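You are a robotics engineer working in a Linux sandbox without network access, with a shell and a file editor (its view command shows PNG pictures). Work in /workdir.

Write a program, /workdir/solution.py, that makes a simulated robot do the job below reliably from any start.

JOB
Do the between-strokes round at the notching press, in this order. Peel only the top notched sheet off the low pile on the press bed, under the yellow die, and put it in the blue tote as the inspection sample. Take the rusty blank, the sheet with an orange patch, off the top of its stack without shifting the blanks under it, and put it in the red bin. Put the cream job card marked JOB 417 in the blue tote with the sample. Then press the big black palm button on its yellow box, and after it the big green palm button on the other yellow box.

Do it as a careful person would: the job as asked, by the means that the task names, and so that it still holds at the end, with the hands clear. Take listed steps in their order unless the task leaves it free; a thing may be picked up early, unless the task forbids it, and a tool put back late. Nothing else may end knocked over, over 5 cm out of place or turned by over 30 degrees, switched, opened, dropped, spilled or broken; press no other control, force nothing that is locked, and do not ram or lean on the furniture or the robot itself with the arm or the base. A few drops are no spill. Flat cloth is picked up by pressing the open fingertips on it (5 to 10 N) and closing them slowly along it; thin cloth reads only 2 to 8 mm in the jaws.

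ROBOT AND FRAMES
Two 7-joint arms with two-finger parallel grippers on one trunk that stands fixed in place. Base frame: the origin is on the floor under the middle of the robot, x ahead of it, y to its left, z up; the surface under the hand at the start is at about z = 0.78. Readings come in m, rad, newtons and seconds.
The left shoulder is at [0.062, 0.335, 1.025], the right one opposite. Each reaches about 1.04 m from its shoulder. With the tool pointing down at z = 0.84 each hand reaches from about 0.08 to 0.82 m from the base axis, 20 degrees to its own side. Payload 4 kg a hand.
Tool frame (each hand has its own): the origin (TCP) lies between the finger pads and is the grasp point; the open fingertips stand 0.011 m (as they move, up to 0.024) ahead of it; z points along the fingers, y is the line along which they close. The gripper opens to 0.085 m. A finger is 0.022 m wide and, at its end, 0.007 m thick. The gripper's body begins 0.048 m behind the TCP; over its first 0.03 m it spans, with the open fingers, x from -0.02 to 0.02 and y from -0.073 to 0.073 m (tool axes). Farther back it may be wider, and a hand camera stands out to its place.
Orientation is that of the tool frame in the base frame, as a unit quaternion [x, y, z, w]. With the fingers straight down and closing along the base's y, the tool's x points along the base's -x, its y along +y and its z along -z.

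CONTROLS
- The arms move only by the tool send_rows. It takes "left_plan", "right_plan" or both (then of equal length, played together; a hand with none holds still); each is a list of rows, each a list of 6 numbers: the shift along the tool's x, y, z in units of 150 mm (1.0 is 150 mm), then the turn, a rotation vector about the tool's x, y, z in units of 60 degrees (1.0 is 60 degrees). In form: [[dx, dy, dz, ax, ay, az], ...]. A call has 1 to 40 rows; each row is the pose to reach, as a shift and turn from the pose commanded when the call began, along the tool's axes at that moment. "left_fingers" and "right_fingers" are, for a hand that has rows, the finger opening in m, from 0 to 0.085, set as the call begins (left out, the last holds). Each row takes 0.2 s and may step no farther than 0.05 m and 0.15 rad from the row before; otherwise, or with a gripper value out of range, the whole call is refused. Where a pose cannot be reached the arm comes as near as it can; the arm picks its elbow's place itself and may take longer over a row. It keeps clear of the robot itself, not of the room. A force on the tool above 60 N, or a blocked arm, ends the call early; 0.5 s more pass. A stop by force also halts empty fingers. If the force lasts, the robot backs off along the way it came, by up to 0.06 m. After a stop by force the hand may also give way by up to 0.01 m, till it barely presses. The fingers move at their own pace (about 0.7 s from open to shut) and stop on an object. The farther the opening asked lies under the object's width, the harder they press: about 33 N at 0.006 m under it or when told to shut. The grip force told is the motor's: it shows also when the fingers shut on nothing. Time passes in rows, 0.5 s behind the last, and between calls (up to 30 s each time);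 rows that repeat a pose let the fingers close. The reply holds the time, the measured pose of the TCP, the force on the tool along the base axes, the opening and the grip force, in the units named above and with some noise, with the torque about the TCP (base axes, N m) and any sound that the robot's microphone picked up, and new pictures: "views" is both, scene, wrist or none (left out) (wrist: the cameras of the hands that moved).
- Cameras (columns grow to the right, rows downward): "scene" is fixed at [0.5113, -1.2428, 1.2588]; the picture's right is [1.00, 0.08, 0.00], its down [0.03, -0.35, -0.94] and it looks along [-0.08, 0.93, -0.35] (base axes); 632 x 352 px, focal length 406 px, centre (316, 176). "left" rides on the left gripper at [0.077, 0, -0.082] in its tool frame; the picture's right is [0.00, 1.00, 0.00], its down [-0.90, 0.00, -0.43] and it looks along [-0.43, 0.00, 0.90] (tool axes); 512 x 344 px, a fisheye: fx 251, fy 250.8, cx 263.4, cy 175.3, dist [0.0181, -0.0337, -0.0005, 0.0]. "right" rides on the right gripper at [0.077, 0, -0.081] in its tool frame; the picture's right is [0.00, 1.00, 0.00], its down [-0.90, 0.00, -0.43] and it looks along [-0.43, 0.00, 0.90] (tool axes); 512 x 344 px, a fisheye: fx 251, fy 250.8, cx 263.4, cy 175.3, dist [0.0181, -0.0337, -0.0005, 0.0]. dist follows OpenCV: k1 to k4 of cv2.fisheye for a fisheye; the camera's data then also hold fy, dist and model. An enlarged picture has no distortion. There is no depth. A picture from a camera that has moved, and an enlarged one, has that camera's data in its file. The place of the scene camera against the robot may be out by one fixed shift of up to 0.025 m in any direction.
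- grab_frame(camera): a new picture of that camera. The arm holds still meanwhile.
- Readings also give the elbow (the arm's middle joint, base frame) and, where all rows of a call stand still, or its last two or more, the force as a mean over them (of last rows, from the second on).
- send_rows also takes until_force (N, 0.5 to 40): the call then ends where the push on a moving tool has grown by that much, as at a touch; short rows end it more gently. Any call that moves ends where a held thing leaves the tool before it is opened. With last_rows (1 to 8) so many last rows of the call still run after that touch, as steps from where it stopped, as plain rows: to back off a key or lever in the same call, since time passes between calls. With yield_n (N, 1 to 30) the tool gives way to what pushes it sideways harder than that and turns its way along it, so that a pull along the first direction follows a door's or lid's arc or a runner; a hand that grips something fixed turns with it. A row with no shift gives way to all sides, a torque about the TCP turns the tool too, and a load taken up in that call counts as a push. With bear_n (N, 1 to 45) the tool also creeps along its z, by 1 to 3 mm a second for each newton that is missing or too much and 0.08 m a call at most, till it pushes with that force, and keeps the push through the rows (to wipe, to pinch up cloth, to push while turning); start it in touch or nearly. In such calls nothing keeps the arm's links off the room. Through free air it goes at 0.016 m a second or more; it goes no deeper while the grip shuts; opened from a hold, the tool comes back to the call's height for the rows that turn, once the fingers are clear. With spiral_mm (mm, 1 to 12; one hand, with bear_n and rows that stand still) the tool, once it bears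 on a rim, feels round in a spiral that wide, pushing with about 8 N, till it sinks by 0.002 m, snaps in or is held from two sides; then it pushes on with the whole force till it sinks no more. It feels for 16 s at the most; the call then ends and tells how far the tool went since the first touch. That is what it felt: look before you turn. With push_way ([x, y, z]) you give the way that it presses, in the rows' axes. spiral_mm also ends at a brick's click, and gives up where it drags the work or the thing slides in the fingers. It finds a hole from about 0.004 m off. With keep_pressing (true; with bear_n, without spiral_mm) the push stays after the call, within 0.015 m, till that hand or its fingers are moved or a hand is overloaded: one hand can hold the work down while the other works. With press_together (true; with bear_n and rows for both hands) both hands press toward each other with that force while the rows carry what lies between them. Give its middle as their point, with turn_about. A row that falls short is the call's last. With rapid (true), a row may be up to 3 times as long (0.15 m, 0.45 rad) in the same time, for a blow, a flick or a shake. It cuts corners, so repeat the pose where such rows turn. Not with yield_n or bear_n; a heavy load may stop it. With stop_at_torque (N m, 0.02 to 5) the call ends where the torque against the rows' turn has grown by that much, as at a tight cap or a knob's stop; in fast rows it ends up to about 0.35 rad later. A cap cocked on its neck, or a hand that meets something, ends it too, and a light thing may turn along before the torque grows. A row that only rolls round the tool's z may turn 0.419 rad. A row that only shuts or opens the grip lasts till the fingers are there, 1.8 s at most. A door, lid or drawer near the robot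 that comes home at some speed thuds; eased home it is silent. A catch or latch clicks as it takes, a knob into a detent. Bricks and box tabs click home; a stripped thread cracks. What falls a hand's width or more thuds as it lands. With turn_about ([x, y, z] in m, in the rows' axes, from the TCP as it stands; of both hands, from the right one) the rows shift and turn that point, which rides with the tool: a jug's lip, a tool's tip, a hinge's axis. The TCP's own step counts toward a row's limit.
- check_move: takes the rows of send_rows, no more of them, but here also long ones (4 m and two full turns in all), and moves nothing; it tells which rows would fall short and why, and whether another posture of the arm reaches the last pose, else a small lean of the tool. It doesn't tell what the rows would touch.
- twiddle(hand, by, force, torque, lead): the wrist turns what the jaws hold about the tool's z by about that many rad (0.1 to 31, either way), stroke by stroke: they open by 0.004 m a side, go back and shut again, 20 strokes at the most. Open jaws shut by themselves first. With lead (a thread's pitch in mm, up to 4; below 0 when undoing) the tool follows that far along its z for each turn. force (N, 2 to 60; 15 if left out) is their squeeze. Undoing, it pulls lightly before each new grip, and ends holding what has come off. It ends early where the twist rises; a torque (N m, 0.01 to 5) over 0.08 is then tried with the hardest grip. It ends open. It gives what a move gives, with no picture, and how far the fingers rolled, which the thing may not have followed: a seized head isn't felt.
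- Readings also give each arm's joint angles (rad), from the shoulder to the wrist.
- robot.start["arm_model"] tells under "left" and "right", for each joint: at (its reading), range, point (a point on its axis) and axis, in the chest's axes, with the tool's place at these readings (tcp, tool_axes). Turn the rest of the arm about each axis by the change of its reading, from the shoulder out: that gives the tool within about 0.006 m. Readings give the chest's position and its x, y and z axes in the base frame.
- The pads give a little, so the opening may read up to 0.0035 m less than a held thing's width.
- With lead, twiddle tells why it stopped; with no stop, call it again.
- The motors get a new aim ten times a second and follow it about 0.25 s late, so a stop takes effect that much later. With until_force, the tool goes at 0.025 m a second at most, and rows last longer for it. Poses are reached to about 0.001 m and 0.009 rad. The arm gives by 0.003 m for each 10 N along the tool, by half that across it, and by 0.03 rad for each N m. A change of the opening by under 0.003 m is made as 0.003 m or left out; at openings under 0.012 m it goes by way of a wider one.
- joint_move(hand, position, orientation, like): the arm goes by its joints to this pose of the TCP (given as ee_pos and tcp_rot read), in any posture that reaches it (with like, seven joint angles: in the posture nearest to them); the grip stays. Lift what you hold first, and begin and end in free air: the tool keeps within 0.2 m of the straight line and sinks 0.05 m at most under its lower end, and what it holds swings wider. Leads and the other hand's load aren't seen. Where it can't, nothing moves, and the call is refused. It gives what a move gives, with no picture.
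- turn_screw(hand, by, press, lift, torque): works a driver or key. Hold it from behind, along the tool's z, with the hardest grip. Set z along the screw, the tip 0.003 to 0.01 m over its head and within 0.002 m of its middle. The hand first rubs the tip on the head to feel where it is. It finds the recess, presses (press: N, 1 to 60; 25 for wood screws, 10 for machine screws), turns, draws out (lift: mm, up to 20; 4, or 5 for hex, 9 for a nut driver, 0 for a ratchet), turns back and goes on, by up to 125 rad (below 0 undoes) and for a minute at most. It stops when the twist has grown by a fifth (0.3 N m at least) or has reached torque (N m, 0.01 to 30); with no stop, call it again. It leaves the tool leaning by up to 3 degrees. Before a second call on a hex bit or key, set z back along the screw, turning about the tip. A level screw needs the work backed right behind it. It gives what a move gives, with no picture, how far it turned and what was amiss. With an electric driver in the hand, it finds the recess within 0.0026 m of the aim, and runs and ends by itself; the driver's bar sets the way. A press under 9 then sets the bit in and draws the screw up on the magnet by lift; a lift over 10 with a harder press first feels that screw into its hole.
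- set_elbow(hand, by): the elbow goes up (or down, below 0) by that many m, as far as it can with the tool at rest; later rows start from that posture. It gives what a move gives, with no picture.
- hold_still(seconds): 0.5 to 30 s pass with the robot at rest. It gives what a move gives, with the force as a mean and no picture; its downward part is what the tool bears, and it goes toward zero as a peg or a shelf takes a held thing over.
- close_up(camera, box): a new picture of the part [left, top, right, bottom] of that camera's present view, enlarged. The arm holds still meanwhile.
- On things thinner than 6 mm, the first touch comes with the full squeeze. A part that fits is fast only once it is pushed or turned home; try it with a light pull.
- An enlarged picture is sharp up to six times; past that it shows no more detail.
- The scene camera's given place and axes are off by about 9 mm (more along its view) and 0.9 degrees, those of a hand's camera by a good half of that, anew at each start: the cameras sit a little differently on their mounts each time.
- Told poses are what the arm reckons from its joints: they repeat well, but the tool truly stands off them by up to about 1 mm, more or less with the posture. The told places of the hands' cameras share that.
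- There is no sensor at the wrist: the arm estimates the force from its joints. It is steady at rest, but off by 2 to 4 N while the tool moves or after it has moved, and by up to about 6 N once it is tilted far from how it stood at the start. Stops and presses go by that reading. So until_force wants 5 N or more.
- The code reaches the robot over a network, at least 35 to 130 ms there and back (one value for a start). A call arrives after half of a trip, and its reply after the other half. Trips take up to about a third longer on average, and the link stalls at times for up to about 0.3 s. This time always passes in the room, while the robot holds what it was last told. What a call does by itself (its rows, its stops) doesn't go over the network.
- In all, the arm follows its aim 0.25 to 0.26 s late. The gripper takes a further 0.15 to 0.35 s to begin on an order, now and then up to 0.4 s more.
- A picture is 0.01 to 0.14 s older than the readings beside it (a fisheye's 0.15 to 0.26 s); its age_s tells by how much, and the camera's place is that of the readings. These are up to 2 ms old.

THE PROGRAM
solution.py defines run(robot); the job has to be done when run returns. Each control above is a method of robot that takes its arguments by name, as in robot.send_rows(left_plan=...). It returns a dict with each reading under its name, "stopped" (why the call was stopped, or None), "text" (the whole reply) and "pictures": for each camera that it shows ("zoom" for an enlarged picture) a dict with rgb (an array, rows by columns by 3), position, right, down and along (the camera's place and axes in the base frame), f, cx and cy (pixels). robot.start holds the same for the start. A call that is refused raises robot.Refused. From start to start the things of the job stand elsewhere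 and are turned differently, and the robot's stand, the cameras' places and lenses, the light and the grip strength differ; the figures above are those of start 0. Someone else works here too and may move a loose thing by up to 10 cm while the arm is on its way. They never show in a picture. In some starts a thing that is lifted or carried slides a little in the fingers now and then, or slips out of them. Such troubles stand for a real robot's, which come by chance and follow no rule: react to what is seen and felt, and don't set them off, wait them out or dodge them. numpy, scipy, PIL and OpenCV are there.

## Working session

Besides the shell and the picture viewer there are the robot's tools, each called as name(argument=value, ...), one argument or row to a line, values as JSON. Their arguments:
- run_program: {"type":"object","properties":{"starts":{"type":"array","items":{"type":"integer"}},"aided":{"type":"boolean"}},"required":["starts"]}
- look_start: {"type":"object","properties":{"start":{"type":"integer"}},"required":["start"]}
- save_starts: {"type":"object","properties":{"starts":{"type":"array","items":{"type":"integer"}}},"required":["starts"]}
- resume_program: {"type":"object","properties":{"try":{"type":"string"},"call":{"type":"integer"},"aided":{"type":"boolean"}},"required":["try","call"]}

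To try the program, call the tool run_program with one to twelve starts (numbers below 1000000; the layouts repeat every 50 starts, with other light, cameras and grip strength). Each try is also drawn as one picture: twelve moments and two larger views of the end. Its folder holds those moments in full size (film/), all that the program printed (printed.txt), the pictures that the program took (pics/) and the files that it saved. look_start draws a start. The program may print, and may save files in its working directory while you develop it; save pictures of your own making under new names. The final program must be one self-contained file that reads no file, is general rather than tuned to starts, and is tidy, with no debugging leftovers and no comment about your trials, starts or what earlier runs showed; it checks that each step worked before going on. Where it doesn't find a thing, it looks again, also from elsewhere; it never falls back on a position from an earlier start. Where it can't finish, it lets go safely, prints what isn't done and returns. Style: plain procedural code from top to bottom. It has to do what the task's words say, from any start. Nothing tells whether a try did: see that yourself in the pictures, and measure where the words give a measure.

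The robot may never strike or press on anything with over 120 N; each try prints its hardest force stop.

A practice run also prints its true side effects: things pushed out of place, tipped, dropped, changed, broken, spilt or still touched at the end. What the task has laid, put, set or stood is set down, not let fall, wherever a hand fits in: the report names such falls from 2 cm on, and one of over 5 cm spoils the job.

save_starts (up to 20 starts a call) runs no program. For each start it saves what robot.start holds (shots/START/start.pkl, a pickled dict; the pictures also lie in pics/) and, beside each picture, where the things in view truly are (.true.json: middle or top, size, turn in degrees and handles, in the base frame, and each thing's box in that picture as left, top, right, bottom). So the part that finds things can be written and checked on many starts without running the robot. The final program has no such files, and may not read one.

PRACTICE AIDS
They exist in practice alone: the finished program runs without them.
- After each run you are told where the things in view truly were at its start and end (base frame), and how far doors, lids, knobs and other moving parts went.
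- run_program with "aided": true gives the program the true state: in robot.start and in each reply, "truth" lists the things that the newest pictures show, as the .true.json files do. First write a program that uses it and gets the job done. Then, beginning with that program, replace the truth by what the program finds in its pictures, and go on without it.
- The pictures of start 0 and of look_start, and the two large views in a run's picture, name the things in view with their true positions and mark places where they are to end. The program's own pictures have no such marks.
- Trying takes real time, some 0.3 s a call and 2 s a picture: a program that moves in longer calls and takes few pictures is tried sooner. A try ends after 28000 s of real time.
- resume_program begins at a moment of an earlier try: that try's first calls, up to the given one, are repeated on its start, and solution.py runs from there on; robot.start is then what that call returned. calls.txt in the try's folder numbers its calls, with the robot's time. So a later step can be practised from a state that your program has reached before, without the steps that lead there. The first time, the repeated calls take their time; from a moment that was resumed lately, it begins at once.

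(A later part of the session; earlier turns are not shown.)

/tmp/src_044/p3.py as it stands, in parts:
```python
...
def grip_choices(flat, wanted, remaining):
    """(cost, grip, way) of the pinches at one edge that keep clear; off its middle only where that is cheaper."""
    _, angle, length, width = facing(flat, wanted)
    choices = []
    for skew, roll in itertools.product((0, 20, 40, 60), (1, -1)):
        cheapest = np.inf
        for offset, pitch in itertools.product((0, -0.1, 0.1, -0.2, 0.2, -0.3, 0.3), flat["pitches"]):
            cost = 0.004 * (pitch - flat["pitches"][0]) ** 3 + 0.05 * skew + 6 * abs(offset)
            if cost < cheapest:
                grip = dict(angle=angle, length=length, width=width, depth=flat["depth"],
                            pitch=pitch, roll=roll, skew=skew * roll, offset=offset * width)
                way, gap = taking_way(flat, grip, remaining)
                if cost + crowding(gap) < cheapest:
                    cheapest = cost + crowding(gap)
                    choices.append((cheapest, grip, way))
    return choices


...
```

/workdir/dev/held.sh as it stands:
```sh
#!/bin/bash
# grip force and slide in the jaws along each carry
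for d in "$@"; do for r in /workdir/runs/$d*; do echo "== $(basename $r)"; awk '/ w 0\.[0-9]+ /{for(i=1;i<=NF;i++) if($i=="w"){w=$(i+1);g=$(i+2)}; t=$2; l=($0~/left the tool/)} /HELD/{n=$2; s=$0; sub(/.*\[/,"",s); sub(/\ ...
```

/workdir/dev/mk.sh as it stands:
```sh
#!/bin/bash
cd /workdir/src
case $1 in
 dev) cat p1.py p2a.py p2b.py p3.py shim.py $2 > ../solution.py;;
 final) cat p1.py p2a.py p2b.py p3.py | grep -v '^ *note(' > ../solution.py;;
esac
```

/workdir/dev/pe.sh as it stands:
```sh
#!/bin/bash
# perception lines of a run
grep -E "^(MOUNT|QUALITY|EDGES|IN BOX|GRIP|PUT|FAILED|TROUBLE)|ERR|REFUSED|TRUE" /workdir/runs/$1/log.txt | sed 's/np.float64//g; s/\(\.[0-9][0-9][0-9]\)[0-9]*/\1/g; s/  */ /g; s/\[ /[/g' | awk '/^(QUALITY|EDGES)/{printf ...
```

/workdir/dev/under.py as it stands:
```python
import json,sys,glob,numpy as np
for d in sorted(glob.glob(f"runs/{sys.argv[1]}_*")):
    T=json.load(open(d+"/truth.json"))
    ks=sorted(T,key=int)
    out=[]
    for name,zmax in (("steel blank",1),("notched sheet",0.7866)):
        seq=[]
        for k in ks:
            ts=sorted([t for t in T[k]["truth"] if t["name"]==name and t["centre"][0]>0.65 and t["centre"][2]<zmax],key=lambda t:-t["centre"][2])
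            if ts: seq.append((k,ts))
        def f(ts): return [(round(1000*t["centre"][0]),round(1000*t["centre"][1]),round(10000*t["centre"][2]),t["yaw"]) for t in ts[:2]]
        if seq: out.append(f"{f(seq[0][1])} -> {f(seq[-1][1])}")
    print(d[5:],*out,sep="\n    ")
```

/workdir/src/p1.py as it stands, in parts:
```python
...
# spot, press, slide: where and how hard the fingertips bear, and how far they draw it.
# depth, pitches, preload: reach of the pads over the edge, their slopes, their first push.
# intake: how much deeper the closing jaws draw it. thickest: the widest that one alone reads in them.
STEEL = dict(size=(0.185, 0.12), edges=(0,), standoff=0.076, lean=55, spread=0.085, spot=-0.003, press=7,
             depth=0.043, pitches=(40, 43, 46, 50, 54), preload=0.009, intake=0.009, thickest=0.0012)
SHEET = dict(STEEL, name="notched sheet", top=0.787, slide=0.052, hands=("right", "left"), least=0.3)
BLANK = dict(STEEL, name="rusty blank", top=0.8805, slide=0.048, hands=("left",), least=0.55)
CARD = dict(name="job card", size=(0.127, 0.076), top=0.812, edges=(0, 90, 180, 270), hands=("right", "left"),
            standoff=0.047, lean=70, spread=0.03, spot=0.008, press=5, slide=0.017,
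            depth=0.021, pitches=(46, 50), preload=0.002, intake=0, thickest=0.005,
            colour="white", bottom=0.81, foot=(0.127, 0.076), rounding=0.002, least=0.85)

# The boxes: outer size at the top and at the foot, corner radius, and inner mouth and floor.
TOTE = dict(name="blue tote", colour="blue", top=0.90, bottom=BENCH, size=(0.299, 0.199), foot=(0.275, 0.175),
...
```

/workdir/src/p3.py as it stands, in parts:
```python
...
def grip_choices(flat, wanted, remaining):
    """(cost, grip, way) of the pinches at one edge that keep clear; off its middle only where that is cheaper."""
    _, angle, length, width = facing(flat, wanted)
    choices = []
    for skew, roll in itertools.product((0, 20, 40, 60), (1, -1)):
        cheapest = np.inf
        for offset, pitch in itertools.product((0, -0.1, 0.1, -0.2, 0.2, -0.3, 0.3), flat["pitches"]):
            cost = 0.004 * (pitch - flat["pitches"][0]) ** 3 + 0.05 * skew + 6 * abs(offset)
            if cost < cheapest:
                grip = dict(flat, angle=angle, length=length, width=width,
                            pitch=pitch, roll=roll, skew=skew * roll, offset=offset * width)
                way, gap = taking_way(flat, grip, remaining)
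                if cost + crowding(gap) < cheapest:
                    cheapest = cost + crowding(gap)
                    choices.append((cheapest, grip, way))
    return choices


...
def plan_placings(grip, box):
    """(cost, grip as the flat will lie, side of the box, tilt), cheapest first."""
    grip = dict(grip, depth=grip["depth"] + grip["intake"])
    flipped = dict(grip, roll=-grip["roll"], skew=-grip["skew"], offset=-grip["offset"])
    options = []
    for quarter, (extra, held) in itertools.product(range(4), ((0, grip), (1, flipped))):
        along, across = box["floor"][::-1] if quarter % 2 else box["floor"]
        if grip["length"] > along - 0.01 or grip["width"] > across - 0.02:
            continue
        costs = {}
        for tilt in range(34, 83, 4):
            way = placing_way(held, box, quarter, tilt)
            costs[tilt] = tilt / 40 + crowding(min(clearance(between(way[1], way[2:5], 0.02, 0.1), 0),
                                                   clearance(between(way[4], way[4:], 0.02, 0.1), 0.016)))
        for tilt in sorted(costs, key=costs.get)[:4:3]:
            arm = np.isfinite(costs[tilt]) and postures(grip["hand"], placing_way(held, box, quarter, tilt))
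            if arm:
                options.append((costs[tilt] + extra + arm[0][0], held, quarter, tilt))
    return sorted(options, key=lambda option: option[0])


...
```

run_program(
  starts=[214,241,221,222,223,224],
  aided=true,
)

```text
start 214: the program ran to its end; ended at 495 s after 218 calls; force stops 0; side effects: none; picture: runs/053_start214/film.png
truly, at the start (base frame, m): notched sheet middle [0.819, -0.203, 0.787], turned -77.0 degrees; dispatch tote middle [0.312, -0.53, 0.84], turned 85.0 degrees; rusty blank middle [0.702, 0.234, 0.88], turned -90.0 degrees; reject bin middle [0.308, 0.053, 0.843], turned 152.0 degrees; job card middle [0.3, -0.212, 0.811], turned -90.0 degrees; black palm button middle [0.535, -0.02, 0.849], slid to -0.0 (shut 0.0, open 0.006); green palm button middle [0.535, -0.4, 0.849], slid to -0.0 (shut 0.0, open 0.006); counter reset button middle [0.515, 0.155, 0.852], slid to -0.0 (shut 0.0, open 0.005); mode selector middle [0.53, 0.25, 0.854], turned to 0.0 degrees (shut 0.0, open 60.0); steel blank middle [0.702, 0.234, 0.879], turned -91.0 degrees; steel blank middle [0.702, 0.234, 0.879], turned -91.0 degrees; steel blank middle [0.702, 0.234, 0.878], turned -91.0 degrees; steel blank middle [0.703, 0.234, 0.877], turned -91.0 degrees; steel blank middle [0.702, 0.235, 0.876], turned -91.0 degrees; steel blank middle [0.701, 0.235, 0.875], turned -92.0 degrees; strapped blank bundle middle [0.703, 0.236, 0.859], turned -92.0 degrees
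truly, at the end (base frame, m): notched sheet middle [0.33, -0.531, 0.784], turned -94.0 degrees; dispatch tote middle [0.312, -0.53, 0.84], turned 85.0 degrees; rusty blank middle [0.312, 0.051, 0.784], turned -118.0 degrees; reject bin middle [0.308, 0.053, 0.843], turned 152.0 degrees; job card middle [0.317, -0.463, 0.786], turned 174.0 degrees; black palm button middle [0.535, -0.02, 0.849], slid to -0.0 (shut 0.0, open 0.006); green palm button middle [0.535, -0.4, 0.849], slid to -0.0 (shut 0.0, open 0.006); big spanner middle [0.255, 0.674, 0.785], turned -88.0 degrees; shank nut middle [0.939, -0.249, 1.039], turned to 0.0 degrees (shut 0.0, open 360.0); sanding block middle [0.31, -0.213, 0.795], turned -89.0 degrees
truly, parts that move: black palm button slides from 0 (shut) to 6 (open) mm: -0 at the start, -0 to 6 on the way, -0 at the end; green palm button slides from 0 (shut) to 6 (open) mm: -0 at the start, -0 to 6 on the way, -0 at the end; counter reset button slides from 0 (shut) to 5 (open) mm: -0 at the start, -0 to -0 on the way, -0 at the end; mode selector turns from 0 (shut) to 60 (open) degrees: 0 at the start, 0 to 0 on the way, 0 at the end; stop button slides from 0 (shut) to 5 (open) mm: -0 at the start, -0 to -0 on the way, -0 at the end; start button slides from 0 (shut) to 5 (open) mm: -0 at the start, -0 to -0 on the way, -0 at the end; emergency stop knob slides from 0 (shut) to 8 (open) mm: 0 at the start, 0 to 0 on the way, 0 at the end; mains isolator turns from 0 (shut) to 90 (open) degrees: 90 at the start, 90 to 90 on the way, 90 at the end
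The round is done.

start 241: the program ran to its end; ended at 428 s after 206 calls; force stops 0; side effects: none; picture: runs/053_start241/film.png
truly, at the start (base frame, m): notched sheet middle [0.819, -0.103, 0.787], turned -77.0 degrees; dispatch tote middle [0.461, -0.138, 0.84], turned 180.0 degrees; rusty blank middle [0.702, 0.334, 0.88], turned -90.0 degrees; reject bin middle [0.353, 0.472, 0.842], turned 90.0 degrees; job card middle [0.3, 0.054, 0.811], turned -90.0 degrees; black palm button middle [0.535, 0.08, 0.849], slid to -0.0 (shut 0.0, open 0.006); green palm button middle [0.535, -0.3, 0.849], slid to -0.0 (shut 0.0, open 0.006); counter reset button middle [0.515, 0.255, 0.852], slid to -0.0 (shut 0.0, open 0.005); mode selector middle [0.53, 0.35, 0.854], turned to 0.0 degrees (shut 0.0, open 60.0); stop button middle [0.52, 0.415, 0.852], slid to -0.0 (shut 0.0, open 0.005); start button middle [0.52, 0.465, 0.852], slid to -0.0 (shut 0.0, open 0.005); sanding block middle [0.3, 0.054, 0.795], turned -90.0 degrees; steel blank middle [0.702, 0.334, 0.879], turned -91.0 degrees; steel blank middle [0.702, 0.334, 0.879], turned -91.0 degrees; steel blank middle [0.702, 0.334, 0.878], turned -91.0 degrees; steel blank middle [0.701, 0.335, 0.875], turned -92.0 degrees
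truly, at the end (base frame, m): notched sheet middle [0.808, -0.103, 0.787], turned -77.0 degrees; dispatch tote middle [0.461, -0.138, 0.84], turned 180.0 degrees; rusty blank middle [0.702, 0.334, 0.88], turned -90.0 degrees; reject bin middle [0.353, 0.472, 0.842], turned 90.0 degrees; job card middle [0.3, 0.054, 0.811], turned -90.0 degrees; black palm button middle [0.535, 0.08, 0.849], slid to -0.0 (shut 0.0, open 0.006); green palm button middle [0.535, -0.3, 0.849], slid to -0.0 (shut 0.0, open 0.006); shank nut middle [0.939, -0.149, 1.039], turned to 0.0 degrees (shut 0.0, open 360.0); big spanner middle [0.255, 0.774, 0.785], turned -88.0 degrees; marker pen middle [0.35, 0.75, 0.789], turned -82.0 degrees; notched sheet middle [0.807, -0.096, 0.781], turned -82.0 degrees; notched sheet middle [0.809, -0.097, 0.783], turned -81.0 degrees; notched sheet middle [0.812, -0.097, 0.784], turned -79.0 degrees; notched sheet middle [0.811, -0.094, 0.783], turned -81.0 degrees; notched sheet middle [0.814, -0.094, 0.785], turned -80.0 degrees; notched sheet middle [0.811, -0.093, 0.782], turned -83.0 degrees
truly, parts that move: black palm button slides from 0 (shut) to 6 (open) mm: -0 at the start, -0 to -0 on the way, -0 at the end; green palm button slides from 0 (shut) to 6 (open) mm: -0 at the start, -0 to -0 on the way, -0 at the end; counter reset button slides from 0 (shut) to 5 (open) mm: -0 at the start, -0 to -0 on the way, -0 at the end; mode selector turns from 0 (shut) to 60 (open) degrees: 0 at the start, 0 to 0 on the way, 0 at the end; stop button slides from 0 (shut) to 5 (open) mm: -0 at the start, -0 to -0 on the way, -0 at the end; start button slides from 0 (shut) to 5 (open) mm: -0 at the start, -0 to -0 on the way, -0 at the end; emergency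 stop knob slides from 0 (shut) to 8 (open) mm: 0 at the start, 0 to 0 on the way, 0 at the end; mains isolator turns from 0 (shut) to 90 (open) degrees: 90 at the start, 90 to 90 on the way, 90 at the end
Stopped: the notched sheet slipped and could not be taken again. Not done: the notched sheet into the blue tote; the rusty blank into the red bin; the job card into the blue tote; pressing the black palm button; pressing the green palm button.

start 221: the program ran to its end; ended at 374 s after 179 calls; force stops 0; side effects: none; picture: runs/053_start221/film.png
truly, at the start (base frame, m): notched sheet middle [0.869, -0.103, 0.787], turned -77.0 degrees; dispatch tote middle [0.415, -0.419, 0.84], turned -100.0 degrees; rusty blank middle [0.752, 0.334, 0.88], turned -90.0 degrees; reject bin middle [0.389, 0.204, 0.842], turned -51.0 degrees; job card middle [0.35, -0.009, 0.811], turned -90.0 degrees; black palm button middle [0.585, 0.08, 0.849], slid to -0.0 (shut 0.0, open 0.006); green palm button middle [0.585, -0.3, 0.849], slid to -0.0 (shut 0.0, open 0.006); sanding block middle [0.35, -0.009, 0.795], turned -90.0 degrees; counter reset button middle [0.565, 0.255, 0.852], slid to -0.0 (shut 0.0, open 0.005)
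truly, at the end (base frame, m): notched sheet middle [0.43, -0.421, 0.784], turned -99.0 degrees; dispatch tote middle [0.415, -0.419, 0.84], turned -100.0 degrees; rusty blank middle [0.386, 0.202, 0.784], turned -141.0 degrees; reject bin middle [0.389, 0.204, 0.843], turned -51.0 degrees; job card middle [0.423, -0.359, 0.786], turned -99.0 degrees; black palm button middle [0.585, 0.08, 0.849], slid to -0.0 (shut 0.0, open 0.006); green palm button middle [0.585, -0.3, 0.849], slid to -0.0 (shut 0.0, open 0.006); big spanner middle [0.305, 0.774, 0.785], turned -88.0 degrees; marker pen middle [0.4, 0.75, 0.789], turned -82.0 degrees
truly, parts that move: black palm button slides from 0 (shut) to 6 (open) mm: -0 at the start, -0 to 6 on the way, -0 at the end; green palm button slides from 0 (shut) to 6 (open) mm: -0 at the start, -0 to 6 on the way, -0 at the end; counter reset button slides from 0 (shut) to 5 (open) mm: -0 at the start, -0 to -0 on the way, -0 at the end; mode selector turns from 0 (shut) to 60 (open) degrees: 0 at the start, 0 to 0 on the way, 0 at the end; stop button slides from 0 (shut) to 5 (open) mm: -0 at the start, -0 to -0 on the way, -0 at the end; start button slides from 0 (shut) to 5 (open) mm: -0 at the start, -0 to -0 on the way, -0 at the end; emergency stop knob slides from 0 (shut) to 8 (open) mm: 0 at the start, 0 to 0 on the way, 0 at the end; mains isolator turns from 0 (shut) to 90 (open) degrees: 90 at the start, 90 to 90 on the way, 90 at the end
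The round is done.

start 222: the program ran to its end; ended at 382 s after 179 calls; force stops 0; side effects: none; picture: runs/053_start222/film.png
truly, at the start (base frame, m): notched sheet middle [0.819, -0.153, 0.787], turned -77.0 degrees; dispatch tote middle [0.387, -0.517, 0.84], turned -87.0 degrees; rusty blank middle [0.702, 0.284, 0.88], turned -90.0 degrees; reject bin middle [0.363, 0.11, 0.843], turned 42.0 degrees; job card middle [0.3, -0.267, 0.811], turned -90.0 degrees; black palm button middle [0.535, 0.03, 0.849], slid to -0.0 (shut 0.0, open 0.006); green palm button middle [0.535, -0.35, 0.849], slid to -0.0 (shut 0.0, open 0.006); counter reset button middle [0.515, 0.205, 0.852], slid to -0.0 (shut 0.0, open 0.005); sanding block middle [0.3, -0.267, 0.795], turned -90.0 degrees; mode selector middle [0.53, 0.3, 0.854], turned to 0.0 degrees (shut 0.0, open 60.0); stop button middle [0.52, 0.365, 0.852], slid to -0.0 (shut 0.0, open 0.005)
truly, at the end (base frame, m): notched sheet middle [0.409, -0.529, 0.784], turned -85.0 degrees; dispatch tote middle [0.392, -0.53, 0.84], turned -86.0 degrees; rusty blank middle [0.366, 0.113, 0.784], turned -49.0 degrees; reject bin middle [0.363, 0.11, 0.843], turned 42.0 degrees; job card middle [0.39, -0.601, 0.786], turned -86.0 degrees; black palm button middle [0.535, 0.03, 0.849], slid to -0.0 (shut 0.0, open 0.006); green palm button middle [0.535, -0.35, 0.849], slid to -0.0 (shut 0.0, open 0.006); big spanner middle [0.255, 0.724, 0.785], turned -88.0 degrees; marker pen middle [0.35, 0.7, 0.789], turned -82.0 degrees; sanding block middle [0.305, -0.239, 0.795], turned -94.0 degrees; shank nut middle [0.939, -0.199, 1.039], turned to 0.0 degrees (shut 0.0, open 360.0)
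truly, parts that move: black palm button slides from 0 (shut) to 6 (open) mm: -0 at the start, -0 to 6 on the way, -0 at the end; green palm button slides from 0 (shut) to 6 (open) mm: -0 at the start, -0 to 6 on the way, -0 at the end; counter reset button slides from 0 (shut) to 5 (open) mm: -0 at the start, -0 to -0 on the way, -0 at the end; mode selector turns from 0 (shut) to 60 (open) degrees: 0 at the start, 0 to 0 on the way, 0 at the end; stop button slides from 0 (shut) to 5 (open) mm: -0 at the start, -0 to -0 on the way, -0 at the end; start button slides from 0 (shut) to 5 (open) mm: -0 at the start, -0 to -0 on the way, -0 at the end; emergency stop knob slides from 0 (shut) to 8 (open) mm: 0 at the start, 0 to 0 on the way, 0 at the end; mains isolator turns from 0 (shut) to 90 (open) degrees: 90 at the start, 90 to 90 on the way, 90 at the end
The round is done.

start 223: the program ran to its end; ended at 197 s after 90 calls; force stops 0; side effects: notched on the floor; picture: runs/053_start223/film.png
truly, at the start (base frame, m): notched sheet middle [0.819, -0.153, 0.787], turned -77.0 degrees; dispatch tote middle [0.371, -0.474, 0.84], turned 50.0 degrees; rusty blank middle [0.702, 0.284, 0.88], turned -90.0 degrees; reject bin middle [0.285, 0.268, 0.842], turned 12.0 degrees; job card middle [0.333, -0.09, 0.811], turned -90.0 degrees; black palm button middle [0.535, 0.03, 0.849], slid to -0.0 (shut 0.0, open 0.006); green palm button middle [0.535, -0.35, 0.849], slid to -0.0 (shut 0.0, open 0.006); counter reset button middle [0.515, 0.205, 0.852], slid to -0.0 (shut 0.0, open 0.005); mode selector middle [0.53, 0.3, 0.854], turned to 0.0 degrees (shut 0.0, open 60.0); stop button middle [0.52, 0.365, 0.852], slid to -0.0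 (shut 0.0, open 0.005); steel blank middle [0.702, 0.284, 0.879], turned -91.0 degrees; steel blank middle [0.702, 0.284, 0.879], turned -91.0 degrees; steel blank middle [0.702, 0.284, 0.878], turned -91.0 degrees; steel blank middle [0.702, 0.284, 0.877], turned -91.0 degrees; steel blank middle [0.701, 0.285, 0.875], turned -92.0 degrees; steel blank middle [0.702, 0.286, 0.876], turned -91.0 degrees
truly, at the end (base frame, m): notched sheet middle [0.892, -0.113, 0.03], turned -160.0 degrees; dispatch tote middle [0.371, -0.474, 0.84], turned 50.0 degrees; rusty blank middle [0.702, 0.284, 0.88], turned -90.0 degrees; reject bin middle [0.285, 0.268, 0.842], turned 12.0 degrees; job card middle [0.333, -0.09, 0.811], turned -90.0 degrees; black palm button middle [0.535, 0.03, 0.849], slid to -0.0 (shut 0.0, open 0.006); green palm button middle [0.535, -0.35, 0.849], slid to -0.0 (shut 0.0, open 0.006); big spanner middle [0.255, 0.724, 0.785], turned -88.0 degrees; marker pen middle [0.35, 0.7, 0.789], turned -82.0 degrees
truly, parts that move: black palm button slides from 0 (shut) to 6 (open) mm: -0 at the start, -0 to -0 on the way, -0 at the end; green palm button slides from 0 (shut) to 6 (open) mm: -0 at the start, -0 to -0 on the way, -0 at the end; counter reset button slides from 0 (shut) to 5 (open) mm: -0 at the start, -0 to -0 on the way, -0 at the end; mode selector turns from 0 (shut) to 60 (open) degrees: 0 at the start, 0 to 0 on the way, 0 at the end; stop button slides from 0 (shut) to 5 (open) mm: -0 at the start, -0 to -0 on the way, -0 at the end; start button slides from 0 (shut) to 5 (open) mm: -0 at the start, -0 to -0 on the way, -0 at the end; emergency stop knob slides from 0 (shut) to 8 (open) mm: 0 at the start, 0 to 0 on the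 way, 0 at the end; mains isolator turns from 0 (shut) to 90 (open) degrees: 90 at the start, 90 to 90 on the way, 90 at the end
Stopped: the notched sheet slipped and could not be taken again. Not done: the notched sheet into the blue tote; the rusty blank into the red bin; the job card into the blue tote; pressing the black palm button; pressing the green palm button.

start 224: the program ran to its end; ended at 480 s after 224 calls; force stops 0; side effects: none; picture: runs/053_start224/film.png
truly, at the start (base frame, m): notched sheet middle [0.819, -0.103, 0.787], turned -77.0 degrees; dispatch tote middle [0.38, -0.336, 0.84], turned -103.0 degrees; rusty blank middle [0.702, 0.334, 0.88], turned -90.0 degrees; reject bin middle [0.364, 0.274, 0.842], turned -13.0 degrees; job card middle [0.3, 0.066, 0.811], turned -90.0 degrees; black palm button middle [0.535, 0.08, 0.849], slid to -0.0 (shut 0.0, open 0.006); green palm button middle [0.535, -0.3, 0.849], slid to -0.0 (shut 0.0, open 0.006); counter reset button middle [0.515, 0.255, 0.852], slid to -0.0 (shut 0.0, open 0.005); sanding block middle [0.3, 0.066, 0.795], turned -90.0 degrees; mode selector middle [0.53, 0.35, 0.854], turned to 0.0 degrees (shut 0.0, open 60.0)
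truly, at the end (base frame, m): notched sheet middle [0.395, -0.337, 0.784], turned -102.0 degrees; dispatch tote middle [0.38, -0.336, 0.84], turned -103.0 degrees; rusty blank middle [0.366, 0.28, 0.784], turned 78.0 degrees; reject bin middle [0.364, 0.274, 0.843], turned -13.0 degrees; job card middle [0.392, -0.276, 0.786], turned -102.0 degrees; black palm button middle [0.535, 0.08, 0.849], slid to -0.0 (shut 0.0, open 0.006); green palm button middle [0.535, -0.3, 0.849], slid to -0.0 (shut 0.0, open 0.006); big spanner middle [0.255, 0.774, 0.785], turned -88.0 degrees; marker pen middle [0.35, 0.75, 0.789], turned -82.0 degrees; shank nut middle [0.939, -0.149, 1.039], turned to 0.0 degrees (shut 0.0, open 360.0); emergency stop knob middle [0.535, 0.53, 0.869], slid to 0.0 (shut 0.0, open 0.008)
truly, parts that move: black palm button slides from 0 (shut) to 6 (open) mm: -0 at the start, -0 to 6 on the way, -0 at the end; green palm button slides from 0 (shut) to 6 (open) mm: -0 at the start, -0 to 6 on the way, -0 at the end; counter reset button slides from 0 (shut) to 5 (open) mm: -0 at the start, -0 to -0 on the way, -0 at the end; mode selector turns from 0 (shut) to 60 (open) degrees: 0 at the start, 0 to 0 on the way, 0 at the end; stop button slides from 0 (shut) to 5 (open) mm: -0 at the start, -0 to -0 on the way, -0 at the end; start button slides from 0 (shut) to 5 (open) mm: -0 at the start, -0 to -0 on the way, -0 at the end; emergency stop knob slides from 0 (shut) to 8 (open) mm: 0 at the start, 0 to 0 on the way, 0 at the end; mains isolator turns from 0 (shut) to 90 (open) degrees: 90 at the start, 90 to 90 on the way, 90 at the end
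The round is done.
```

```bash
cd /workdir && cat > dev/pk.sh <<'E'
#!/bin/bash
# pinch and slide lines of runs
for r in /workdir/runs/$1*; do echo "== $(basename $r)"; grep -E "^GRIP|FAILED|TROUBLE|TRUE|pinch_up|left the tool|HELD" $r/log.txt | sed 's/send_rows  send</ /; s/np.float64//g; s/  */ /g; s/\[ /[/g; s/the force on the tool change/T/; s/<transfer//' | awk '/HELD/{if(p~/pinch_up/)print; p=$0; next} /move<pinch_up/{p=""; next} {print; p=$0}' | cut -c1-140 | head -${2:-999}; done
E
chmod +x dev/pk.sh; dev/pk.sh 053_start241 34;  dev/pk.sh 053_start223; dev/pk.sh 053_start224 22; dev/pk.sh 053_start214 36
```

```text
== 053_start241
GRIP ['right', 12, 54, 1, 40, 0.0] 17.709224691751466
 TRUE notched sheet [0.782, -0.112, 0.787] -80.0 tilt 0
 TRUE notched sheet [0.772, -0.113, 0.787] -78.0 tilt 0
 TRUE notched sheet [0.769, -0.113, 0.786] -78.0 tilt 0
 82 191.2 r touch<pinch_up [0.7409 -0.1229 0.781 ] F [0.5 -1.1 3.9] w 0.0677 0.8 T
 83 192.5 r pinch_up [0.7411 -0.1224 0.7796] F [-1.6 -0.8 12.2] w 0.0691 4.8 
 84 194.6 r pinch_up [0.7437 -0.124 0.7877] F [-0.9 -3.1 19.9] w 0.0484 20.0 
 85 196.5 r pinch_up [0.7388 -0.1262 0.8163] F [0.5 -1.3 0.3] w 0.0 17.0 the held thing left the tool
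 86 198.7 r pinch_up [0.7388 -0.1263 0.8161] F [0.5 -1.3 0.4] w 0.0677 0.0 
 87 201.1 r pinch_up [0.7088 -0.1294 0.9236] F [0.5 -1.1 -1.4] w 0.0677 0.1 
 TRUE notched sheet [0.81, -0.104, 0.787] -79.0 tilt 0
 TRUE notched sheet [0.779, -0.112, 0.787] -74.0 tilt 0
 TRUE notched sheet [0.771, -0.114, 0.787] -75.0 tilt 0
 TRUE notched sheet [0.766, -0.115, 0.786] -77.0 tilt 0
120 263.0 r touch<pinch_up [0.739 -0.125 0.7814] F [0. -1.3 1.6] w 0.0677 0.2 T
121 264.3 r pinch_up [0.7389 -0.1248 0.7796] F [0.4 -0.4 10.7] w 0.0691 4.5 
122 266.6 r pinch_up [0.7405 -0.1262 0.7881] F [-1.1 -2. 16.6] w 0.0468 20.2 
123 268.1 r pinch_up [0.7352 -0.1289 0.807 ] F [1. -2.4 -0.3] w 0.0 17.0 the held thing left the tool
124 270.4 r pinch_up [0.7354 -0.1287 0.8073] F [0.1 -2. -1. ] w 0.0671 0.0 
125 273.0 r pinch_up [0.7075 -0.1331 0.9223] F [0.3 -1.2 0.2] w 0.0671 0.1 
 TRUE notched sheet [0.807, -0.105, 0.787] -77.0 tilt 0
 TRUE notched sheet [0.783, -0.111, 0.787] -77.0 tilt 0
 TRUE notched sheet [0.772, -0.114, 0.787] -78.0 tilt 0
 TRUE notched sheet [0.768, -0.114, 0.786] -77.0 tilt 0
157 333.0 r touch<pinch_up [0.7401 -0.1249 0.7812] F [0.5 -0.5 3.7] w 0.0671 1.0 T
158 334.2 r pinch_up [0.7407 -0.1244 0.7798] F [0. 0.1 10.6] w 0.0688 4.2 
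159 336.4 r pinch_up [0.7427 -0.1256 0.7883] F [-0.9 -4.1 17. ] w 0.0464 20.3 
160 338.2 r pinch_up [0.7385 -0.1279 0.8152] F [0.6 -0.4 -1.2] w 0.0 19.4 the held thing left the tool
161 340.5 r pinch_up [0.7386 -0.1278 0.8151] F [0.5 -0.5 -1. ] w 0.0671 0.0 
162 342.9 r pinch_up [0.7093 -0.1324 0.9231] F [0.6 -1.1 0.7] w 0.0671 0.0 
 TRUE notched sheet [0.809, -0.102, 0.787] -76.0 tilt 0
 TRUE notched sheet [0.782, -0.113, 0.787] -74.0 tilt 0
 TRUE notched sheet [0.77, -0.114, 0.787] -75.0 tilt 0
 TRUE notched sheet [0.767, -0.114, 0.786] -76.0 tilt 0
== 053_start223
GRIP ['right', 13, 40, 1, 0, 0.0] 3.7042155727827453
 TRUE notched sheet [0.776, -0.163, 0.787] -75.0 tilt 0
 TRUE notched sheet [0.77, -0.165, 0.787] -76.0 tilt 0
 75 173.8 r touch<pinch_up [0.7339 -0.1701 0.7819] F [1.4 1.1 2.1] w 0.0449 0.6 T
 76 174.9 r pinch_up [0.7343 -0.1697 0.7804] F [0.7 0.6 10.8] w 0.0459 4.5 
 77 176.7 r pinch_up [0.7384 -0.1691 0.789 ] F [0.5 0.9 16.4] w 0.0299 22.3 
 78 180.7 r pinch_up [0.7537 -0.1649 0.851 ] F [0.6 -0.4 -1.4] w 0.0007 7.0 
 HELD notched sheet [-0.004 0. 0.034]
 80 185.7 r joint_move joints_to<travel<hover [0.5342 -0.284 1.1376] F [-0.5 0.6 1. ] w 0.0 1.2 [-0.4 0.2 -0.7 1.4 0.2 1.2 1.3] the held thi
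TROUBLE the right arm was stopped on its way (stopped (right hand): the held thing left the tool; the commanded pose is now the measured one
 TRUE notched sheet [0.892, -0.113, 0.032] -160.0 tilt 165
FAILED the notched sheet slipped and could not be taken again
== 053_start224
GRIP ['right', 12, 40, 1, 0, 0.0] 3.862214713366272
 TRUE notched sheet [0.766, -0.115, 0.786] -76.0 tilt 0
 TRUE notched sheet [0.771, -0.114, 0.787] -76.0 tilt 0
 73 169.8 r touch<pinch_up [0.7367 -0.1226 0.7827] F [-0.2 0. -0.6] w 0.0449 0.6 T
 74 171.0 r pinch_up [0.7379 -0.1229 0.7816] F [-0.7 0.4 7.8] w 0.0455 3.8 
 75 172.6 r pinch_up [0.7417 -0.1221 0.7907] F [-0.3 0.8 11.7] w 0.0292 37.2 
 76 176.5 r pinch_up [0.7587 -0.121 0.8569] F [-4.1 -4.3 2.8] w 0.006 41.6 
 77 179.7 r pinch_up [0.7429 -0.119 0.8214] F [-1.4 1.6 18.6] w 0.0131 38.6 
 78 181.5 r pinch_up [0.7348 -0.1213 0.7969] F [0.4 0.3 -1.7] w 0.0439 0.1 
 79 184.3 r pinch_up [0.6956 -0.132 0.9142] F [-1.1 1.7 -1.8] w 0.0439 0.0 
 TRUE notched sheet [0.773, -0.111, 0.787] -76.0 tilt 0
 TRUE notched sheet [0.767, -0.115, 0.787] -78.0 tilt 0
 TRUE notched sheet [0.771, -0.114, 0.787] -78.0 tilt 0
103 232.1 r touch<pinch_up [0.7366 -0.1206 0.7832] F [0.1 -0.6 -0.8] w 0.0444 0.3 T
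104 233.3 r pinch_up [0.7375 -0.121 0.7821] F [-0.4 -0.3 7.8] w 0.0453 4.8 
105 235.1 r pinch_up [0.7424 -0.1198 0.7955] F [-0.4 -0.6 18.3] w 0.0276 34.8 
106 239.1 r pinch_up [0.7583 -0.1173 0.8506] F [-0.5 0.5 -2.7] w 0.0007 34.9 
 HELD notched sheet [-0. -0.001 0.032]
 TRUE notched sheet [0.408, -0.343, 1.137] -103.0 tilt 80
 TRUE notched sheet [0.395, -0.337, 0.784] -102.0 tilt 0
GRIP ['left', 0, 40, 1, 0, -0.037] 5.025315986047045
 TRUE rusty blank [0.654, 0.334, 0.88] -91.0 tilt 0
== 053_start214
GRIP ['right', -1, 43, -1, 0, 0.0] 3.123182907969727
 TRUE notched sheet [0.781, -0.21, 0.787] -78.0 tilt 0
 TRUE notched sheet [0.769, -0.213, 0.787] -79.0 tilt 0
 73 175.2 r touch<pinch_up [0.733 -0.2207 0.7791] F [0.4 0.2 1. ] w 0.0483 0.8 T
 74 176.4 r pinch_up [0.7336 -0.2206 0.7775] F [0.3 -0.6 7.5] w 0.0497 4.4 
 75 178.3 r pinch_up [0.7383 -0.2195 0.7872] F [2.3 -0.1 15.4] w 0.0324 22.4 
 76 182.3 r pinch_up [0.755 -0.2167 0.8552] F [1.2 -0.1 -1.7] w 0.0008 13.0 
 HELD notched sheet [-0.001 -0.003 0.031]
 TRUE notched sheet [0.345, -0.536, 1.137] -94.0 tilt 80
 TRUE notched sheet [0.33, -0.531, 0.784] -94.0 tilt 0
GRIP ['left', 0, 40, -1, 0, -0.037] 3.7214743572959827
 TRUE rusty blank [0.661, 0.233, 0.88] -92.0 tilt 0
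 TRUE rusty blank [0.656, 0.233, 0.88] -91.0 tilt 0
116 257.6 l touch<pinch_up [0.62 0.1947 0.8764] F [1.2 0.2 3. ] w 0.044 1.0 T
117 258.9 l pinch_up [0.6196 0.1949 0.8748] F [0.5 0.6 13.1] w 0.0456 5.9 
118 260.5 l pinch_up [0.6243 0.1943 0.884 ] F [-1. 1.9 17.3] w 0.0292 24.6 
119 264.6 l pinch_up [0.6411 0.1955 0.9439] F [0.3 0.1 -1.9] w 0.0008 21.4 
 HELD rusty blank [-0.038 -0. 0.032]
 TRUE rusty blank [0.322, 0.043, 1.137] -118.0 tilt 80
 TRUE rusty blank [0.312, 0.051, 0.784] -118.0 tilt 0
GRIP ['right', (179.861196101156), 46, -1, 0, 0.0] 3.7311885406996557
GRIP ['right', (266.155430358622), 46, 1, 0, 0.0] 2.6628612582901123
GRIP ['right', (180.16049062537908), 46, -1, 0, 0.0] 3.64612294930937
 TRUE job card [0.317, -0.213, 0.811] -90.0 tilt 0
 TRUE notched sheet [0.812, -0.201, 0.786] -79.0 tilt 0
177 426.0 r touch<pinch_up [0.3538 -0.2138 0.816 ] F [0.3 -0.1 3.2] w 0.03 0.5 T
178 427.2 r pinch_up [0.3529 -0.2132 0.8157] F [1. -0.6 6.3] w 0.0305 1.4 
179 429.0 r pinch_up [0.3509 -0.2131 0.8204] F [-2.7 -0.8 18.5] w 0.0175 29.4 
180 430.3 r send_rows pinch_up [0.3532 -0.2133 0.8888] F [-0.3 -1.4 1. ] w 0.0024 22.6 
 HELD job card [0. -0. 0.04]
 TRUE job card [0.313, -0.483, 1.131] 176.0 tilt 80
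 TRUE notched sheet [0.33, -0.531, 0.784] -94.0 tilt 0
 TRUE job card [0.317, -0.463, 0.786] 174.0 tilt 0
 TRUE notched sheet [0.812, -0.201, 0.786] -79.0 tilt 0
 TRUE sanding block [0.31, -0.213, 0.795] -89.0 tilt 0
```

```bash
cd /workdir && grep -A8 "^ 78 " runs/053_start223/log.txt | cut -c1-200; dev/held.sh 053 051; python dev/under.py 053 | grep -v "^    \[(8" ; dev/pk.sh 053_start22[124] | grep -A7 "^GRIP \['left" | grep -v "^--"
```

```text
 78 180.7 r send_rows  send<pinch_up<transfer [ 0.7537 -0.1649  0.851 ] F [ 0.6 -0.4 -1.4] w 0.0007 7.0  
      HELD notched sheet [-0.004  0.     0.034]
 79 184.2 r send_rows  send<move<rise [ 0.5506 -0.177   1.1308] F [-0.7 -0.1 -1. ] w 0.0007 7.1  
      HELD notched sheet [-0.003 -0.     0.039]
PUT 3 70 True [2.28, 2.73, 2.93, 3.32, 3.7, 3.9]
 80 185.7 r joint_move joints_to<travel<hover [ 0.5342 -0.284   1.1376] F [-0.5  0.6  1. ] w 0.0 1.2 [-0.4  0.2 -0.7  1.4  0.2  1.2  1.3] the held thing left the tool heard: thud
TROUBLE the right arm was stopped on its way (stopped (right hand): the held thing left the tool; the commanded pose is now the measured one)
 82 186.7 r grab_frame look<seen_in<transfer [ 0.5343 -0.2803  1.1379] F [ 0.3 -0.1  1.1] w 0.0 22.8  
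      TRUE notched sheet [0.892, -0.113, 0.032] -160.0 tilt 165
== 053_start214
notched: 0s[13.0N -1,31] 8s[13.1N -2,34]
rusty: 0s[21.4N -38,32]
job: 0s[22.6N 0,40]
== 053_start221
notched: 0s[29.1N 0,35]
rusty: 0s[30.0N 36,32]
job: 0s[30.9N -1,66]
== 053_start222
notched: 0s[15.7N -1,35] 8s[16.1N -1,39] 12s[15.6N 0,43]
rusty: 0s[16.3N -38,36]
job: 0s[16.8N -1,66] 3s[17.5N -3,71] 8s[15.3N -6,84]
== 053_start223
notched: 0s[7.0N -4,34] 4s[7.1N -3,39]
== 053_start224
notched: 0s[34.9N 0,32]
rusty: 0s[35.1N 35,33] 13s[35.4N 34,37] 17s[35.4N 33,40] 21s[35.0N 35,37]
job: 0s[36.6N 0,65]
== 053_start241

== 051_start214
notched: 0s[21.8N -2,32] 9s[21.3N -3,38]
== 051_start220
notched: 0s[35.1N -1,38] 54s[35.3N 1,35] 87s[18.2N 3,32]
rusty: 0s[34.5N -37,32]
job: 0s[36.0N -1,67]
== 051_start241
notched: 0s[10.5N -55,35] 3s[10.8N -47,54] 7s[9.8N -39,64] 12s[10.2N -49,48] 17s[10.2N -55,35]
== 051_start242
notched: 0s[20.1N -19,34]
rusty: 0s[19.4N -38,33]
job: 0s[21.4N 0,68]
053_start214
    [(702, 234, 8790, -91.0), (702, 234, 8790, -91.0)] -> [(699, 234, 8790, -91.0), (699, 234, 8790, -91.0)]
053_start221
    [(752, 334, 8790, -91.0), (752, 334, 8790, -91.0)] -> [(749, 334, 8790, -91.0), (749, 334, 8790, -91.0)]
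053_start222
    [(702, 284, 8790, -91.0), (702, 284, 8790, -91.0)] -> [(700, 284, 8790, -91.0), (700, 284, 8790, -91.0)]
053_start223
    [(702, 284, 8790, -91.0), (702, 284, 8790, -91.0)] -> [(967, -156, 9150, -90.0)]
053_start224
    [(702, 334, 8790, -91.0), (702, 334, 8790, -91.0)] -> [(700, 333, 8790, -91.0), (700, 333, 8790, -92.0)]
053_start241
    [(702, 334, 8790, -91.0), (702, 334, 8790, -91.0)] -> [(967, -106, 9150, -90.0)]
GRIP ['left', 0, 40, 1, 0, -0.037] 4.570713372559576
 TRUE rusty blank [0.703, 0.334, 0.88] -89.0 tilt 0
106 235.4 l touch<pinch_up [0.6674 0.2978 0.8761] F [0.7 -2.5 -0.1] w 0.0443 0.6 T
107 236.6 l pinch_up [0.6681 0.2977 0.8747] F [1. -1.2 7.3] w 0.0456 4.4 
108 238.1 l pinch_up [0.673 0.2975 0.8856] F [0.9 -1.4 15.5] w 0.0284 29.6 
109 242.1 l pinch_up [0.6893 0.2979 0.9449] F [-0.5 -0.7 -3.9] w 0.0008 30.0 
 HELD rusty blank [0.036 -0. 0.032]
 TRUE rusty blank [0.398, 0.192, 1.138] -139.0 tilt 80
GRIP ['left', 0, 40, -1, 0, -0.037] 3.8947133305998713
 TRUE rusty blank [0.655, 0.284, 0.88] -89.0 tilt 0
 97 224.6 l touch<pinch_up [0.6215 0.2456 0.8756] F [0.5 -1.8 3.2] w 0.0449 0.9 T
 98 225.8 l pinch_up [0.6211 0.2457 0.874 ] F [0.1 -1.7 11.6] w 0.0464 4.6 
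 99 227.6 l pinch_up [0.6246 0.2456 0.881 ] F [1.4 -1. 16.9] w 0.0323 19.2 
100 231.6 l pinch_up [0.643 0.2465 0.9441] F [-0.6 -0.7 -0.7] w 0.0009 16.3 
 HELD rusty blank [-0.038 -0.001 0.036]
 TRUE rusty blank [0.376, 0.12, 1.134] -49.0 tilt 81
GRIP ['left', 0, 40, 1, 0, -0.037] 5.025315986047045
 TRUE rusty blank [0.654, 0.334, 0.88] -91.0 tilt 0
136 302.5 l touch<pinch_up [0.6186 0.2992 0.8761] F [-0.3 -1.7 2.7] w 0.0449 0.5 T
137 303.7 l pinch_up [0.6194 0.2994 0.8745] F [-1.5 -1.6 13.4] w 0.0455 4.9 
138 305.4 l pinch_up [0.6243 0.2986 0.8847] F [0.9 -0.8 21.6] w 0.0297 34.9 
139 309.4 l pinch_up [0.6408 0.298 0.9445] F [-0.7 -1.6 -0.5] w 0.0007 35.1 
 HELD rusty blank [0.035 0. 0.033]
 TRUE rusty blank [0.345, 0.289, 1.133] 77.0 tilt 80
```

```bash
cd /workdir && python - <<'E'
p=open('src/p1.py').read()
old=p[p.index("# depth, pitches, preload"):p.index("# The boxes:")]
new='''# depth, pitches, preload: reach of the pads over the edge, their slopes, their first push.
# thickest: the most that one alone reads in the jaws. least: the poorest fit that counts as found.
STEEL = dict(size=(0.185, 0.12), edges=(0,), standoff=0.076, lean=55, spread=0.085, spot=-0.003, press=7,
             depth=0.033, pitches=(37, 40, 43, 46), preload=0.009, thickest=0.0012)
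SHEET = dict(STEEL, name="notched sheet", top=0.787, slide=0.045, hands=("right", "left"), least=0.3)
BLANK = dict(STEEL, name="rusty blank", top=0.8805, slide=0.040, hands=("left",), least=0.55)
CARD = dict(name="job card", size=(0.127, 0.076), top=0.812, edges=(0, 90, 180, 270), hands=("right", "left"),
            standoff=0.047, lean=70, spread=0.03, spot=0.008, press=5, slide=0.017,
            depth=0.021, pitches=(46, 50), preload=0.002, thickest=0.005,
            colour="white", bottom=0.81, foot=(0.127, 0.076), rounding=0.002, least=0.85)

'''
open('src/p1.py','w').write(p.replace(old,new))
p=open('src/p3.py').read()
p=p.replace('''    grip = dict(grip, depth=grip["depth"] + grip["intake"])
''','')
p=p.replace('''grip = dict(flat, angle=angle, length=length, width=width,
''','''grip = dict(angle=angle, length=length, width=width, depth=flat["depth"],
''')
open('src/p3.py','w').write(p)
E
dev/mk.sh dev; dev/pe.sh 053_start214 | head -30; dev/pe.sh 051_start220 | sed -n 8,40p; grep -c . runs/051_start220/log.txt
```

```text
MOUNT left [-1.067 2.724 -0.559] [0.116 -0.193 -0.053] 1176 1974
MOUNT right [0.108 2.241 -10.069] [0.613 -0.528 -0.041 ] 815 2074
Q black 0.746 ERR [-0.9 -2.5] 0.0
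Q green 0.694 ERR [-0.9 -1.8] 0.0
Q blue tote 0.696 ERR [2.5 -5.4] 0.6
Q red bin 0.798 ERR [0.4 -2.9] -0.2
Q job card 0.996 ERR [-2.3 -1. ] -0.1
Q rusty blank 0.771 ERR [0.5 -0.3] 0.0
Q notched sheet 0.494 ERR [-14.7 -4.6] -14.0
GRIP [right, -1, 43, -1, 0, 0.0] 3.123
EDGES [0.982 2.962 1.436 0.838] ERR [-3. -1.] -2.0
 ERR [-0.8 -1. ] -1.0
 TRUE notched sheet [0.781, -0.21, 0.787] -78.0 tilt 0
EDGES [5.656 -0.367 3.570 1.889] ERR [-3.4 -1.1] 1.0
 ERR [-0.3 -0.1] 0.4
 TRUE notched sheet [0.769, -0.213, 0.787] -79.0 tilt 0
EDGES [5.498 -0.556 4.293 2.017] ERR [-3.3 -1.2] 0.4
PUT 3 70 True [2.03, 2.61, 2.81, 3.51, 3.56, 3.71, 3.93, 7.08]
 TRUE notched sheet [0.345, -0.536, 1.137] -94.0 tilt 80
Q blue tote 0.693 ERR [-2. -0.3] 1.0
 TRUE notched sheet [0.33, -0.531, 0.784] -94.0 tilt 0
IN BOX 0.963
GRIP [left, 0, 40, -1, 0, -0.037] 3.721
EDGES [1.238 6.327 6.118 5.989] ERR [1.5 -1.2] 0.0
 ERR [8.9 -0.2] 2.0
 TRUE rusty blank [0.661, 0.233, 0.88] -92.0 tilt 0
EDGES [6.726 0.047 4.550 5.506] ERR [-0.2 -0.3] 0.0
 ERR [1.1 -0.2] 0.6
 TRUE rusty blank [0.656, 0.233, 0.88] -91.0 tilt 0
EDGES [6.624 0.266 5.899 4.441] ERR [-0.5 -1. ] 0.6
Q rusty blank 0.633 ERR [0.1 0.1] 0.0
Q notched sheet 0.401 ERR [-21.2 6.1] -12.0
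GRIP [right, 1, 43, 1, 0, 0.0] 4.442
Q red bin 0.532 ERR [-0.7 -2.9] -0.8
EDGES [1.616 3.382 1.448 0.659] ERR [1.8 -1.3] 0.0
 ERR [-29.7 -11.5] 2.0
 TRUE notched sheet [0.866, -0.065, 0.786] -77.0 tilt 0
EDGES [5.573 -0.494 4.053 2.234] ERR [-47.9 -15.5] 2.0
 ERR [-3.8 -2.2] 0.0
 TRUE notched sheet [0.873, -0.064, 0.787] -77.0 tilt 0
EDGES [6.046 -0.643 3.879 1.791 ] ERR [0.8 -1.8] 0.0
 ERR [-44.8 -16. ] 1.0
 TRUE notched sheet [0.867, -0.065, 0.786] -77.0 tilt 0
EDGES [5.959 -0.763 4.236 2.131] ERR [-48.2 -16.3] 1.0
 TRUE notched sheet [0.864, -0.04, 0.787] -79.0 tilt 0
 ERR [37.3 -18.8] 2.0
EDGES [5.782 -0.307 2.393 5.361] ERR [0.5 -0.6] 0.0
 ERR [-0.6 6.6] 0.6
 TRUE notched sheet [0.869, -0.065, 0.787] -78.0 tilt 0
EDGES [5.799 -0.673 3.235 2.020] ERR [0.6 -1.6] -0.4
 ERR [31.3 4.2] -0.4
EDGES [5.957 -0.621 3.769 1.633] ERR [0.6 -1.6] -0.4
PUT 3 70 True [2.15, 2.66, 2.86, 2.95, 3.51, 3.76, 3.96, 4.38]
 TRUE notched sheet [0.461, -0.317, 1.138] -61.0 tilt 80
Q blue tote 0.812 ERR [1.4 -0.1] 0.3
 TRUE notched sheet [0.447, -0.321, 0.784] -61.0 tilt 0
IN BOX 0.905
GRIP [left, 0, 40, -1, 0, -0.037] 4.970
EDGES [2.362 6.058 5.662 6.273] ERR [1.5 -0.2] 0.0
 ERR [16.9 -0.2] -1.0
 TRUE rusty blank [0.753, 0.384, 0.88] -89.0 tilt 0
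EDGES [4.636 0.746 6.082 6.855] ERR [0.8 0.2] 0.0
PUT 1 70 True [3.02, 3.3, 4.03, 4.15]
317
```

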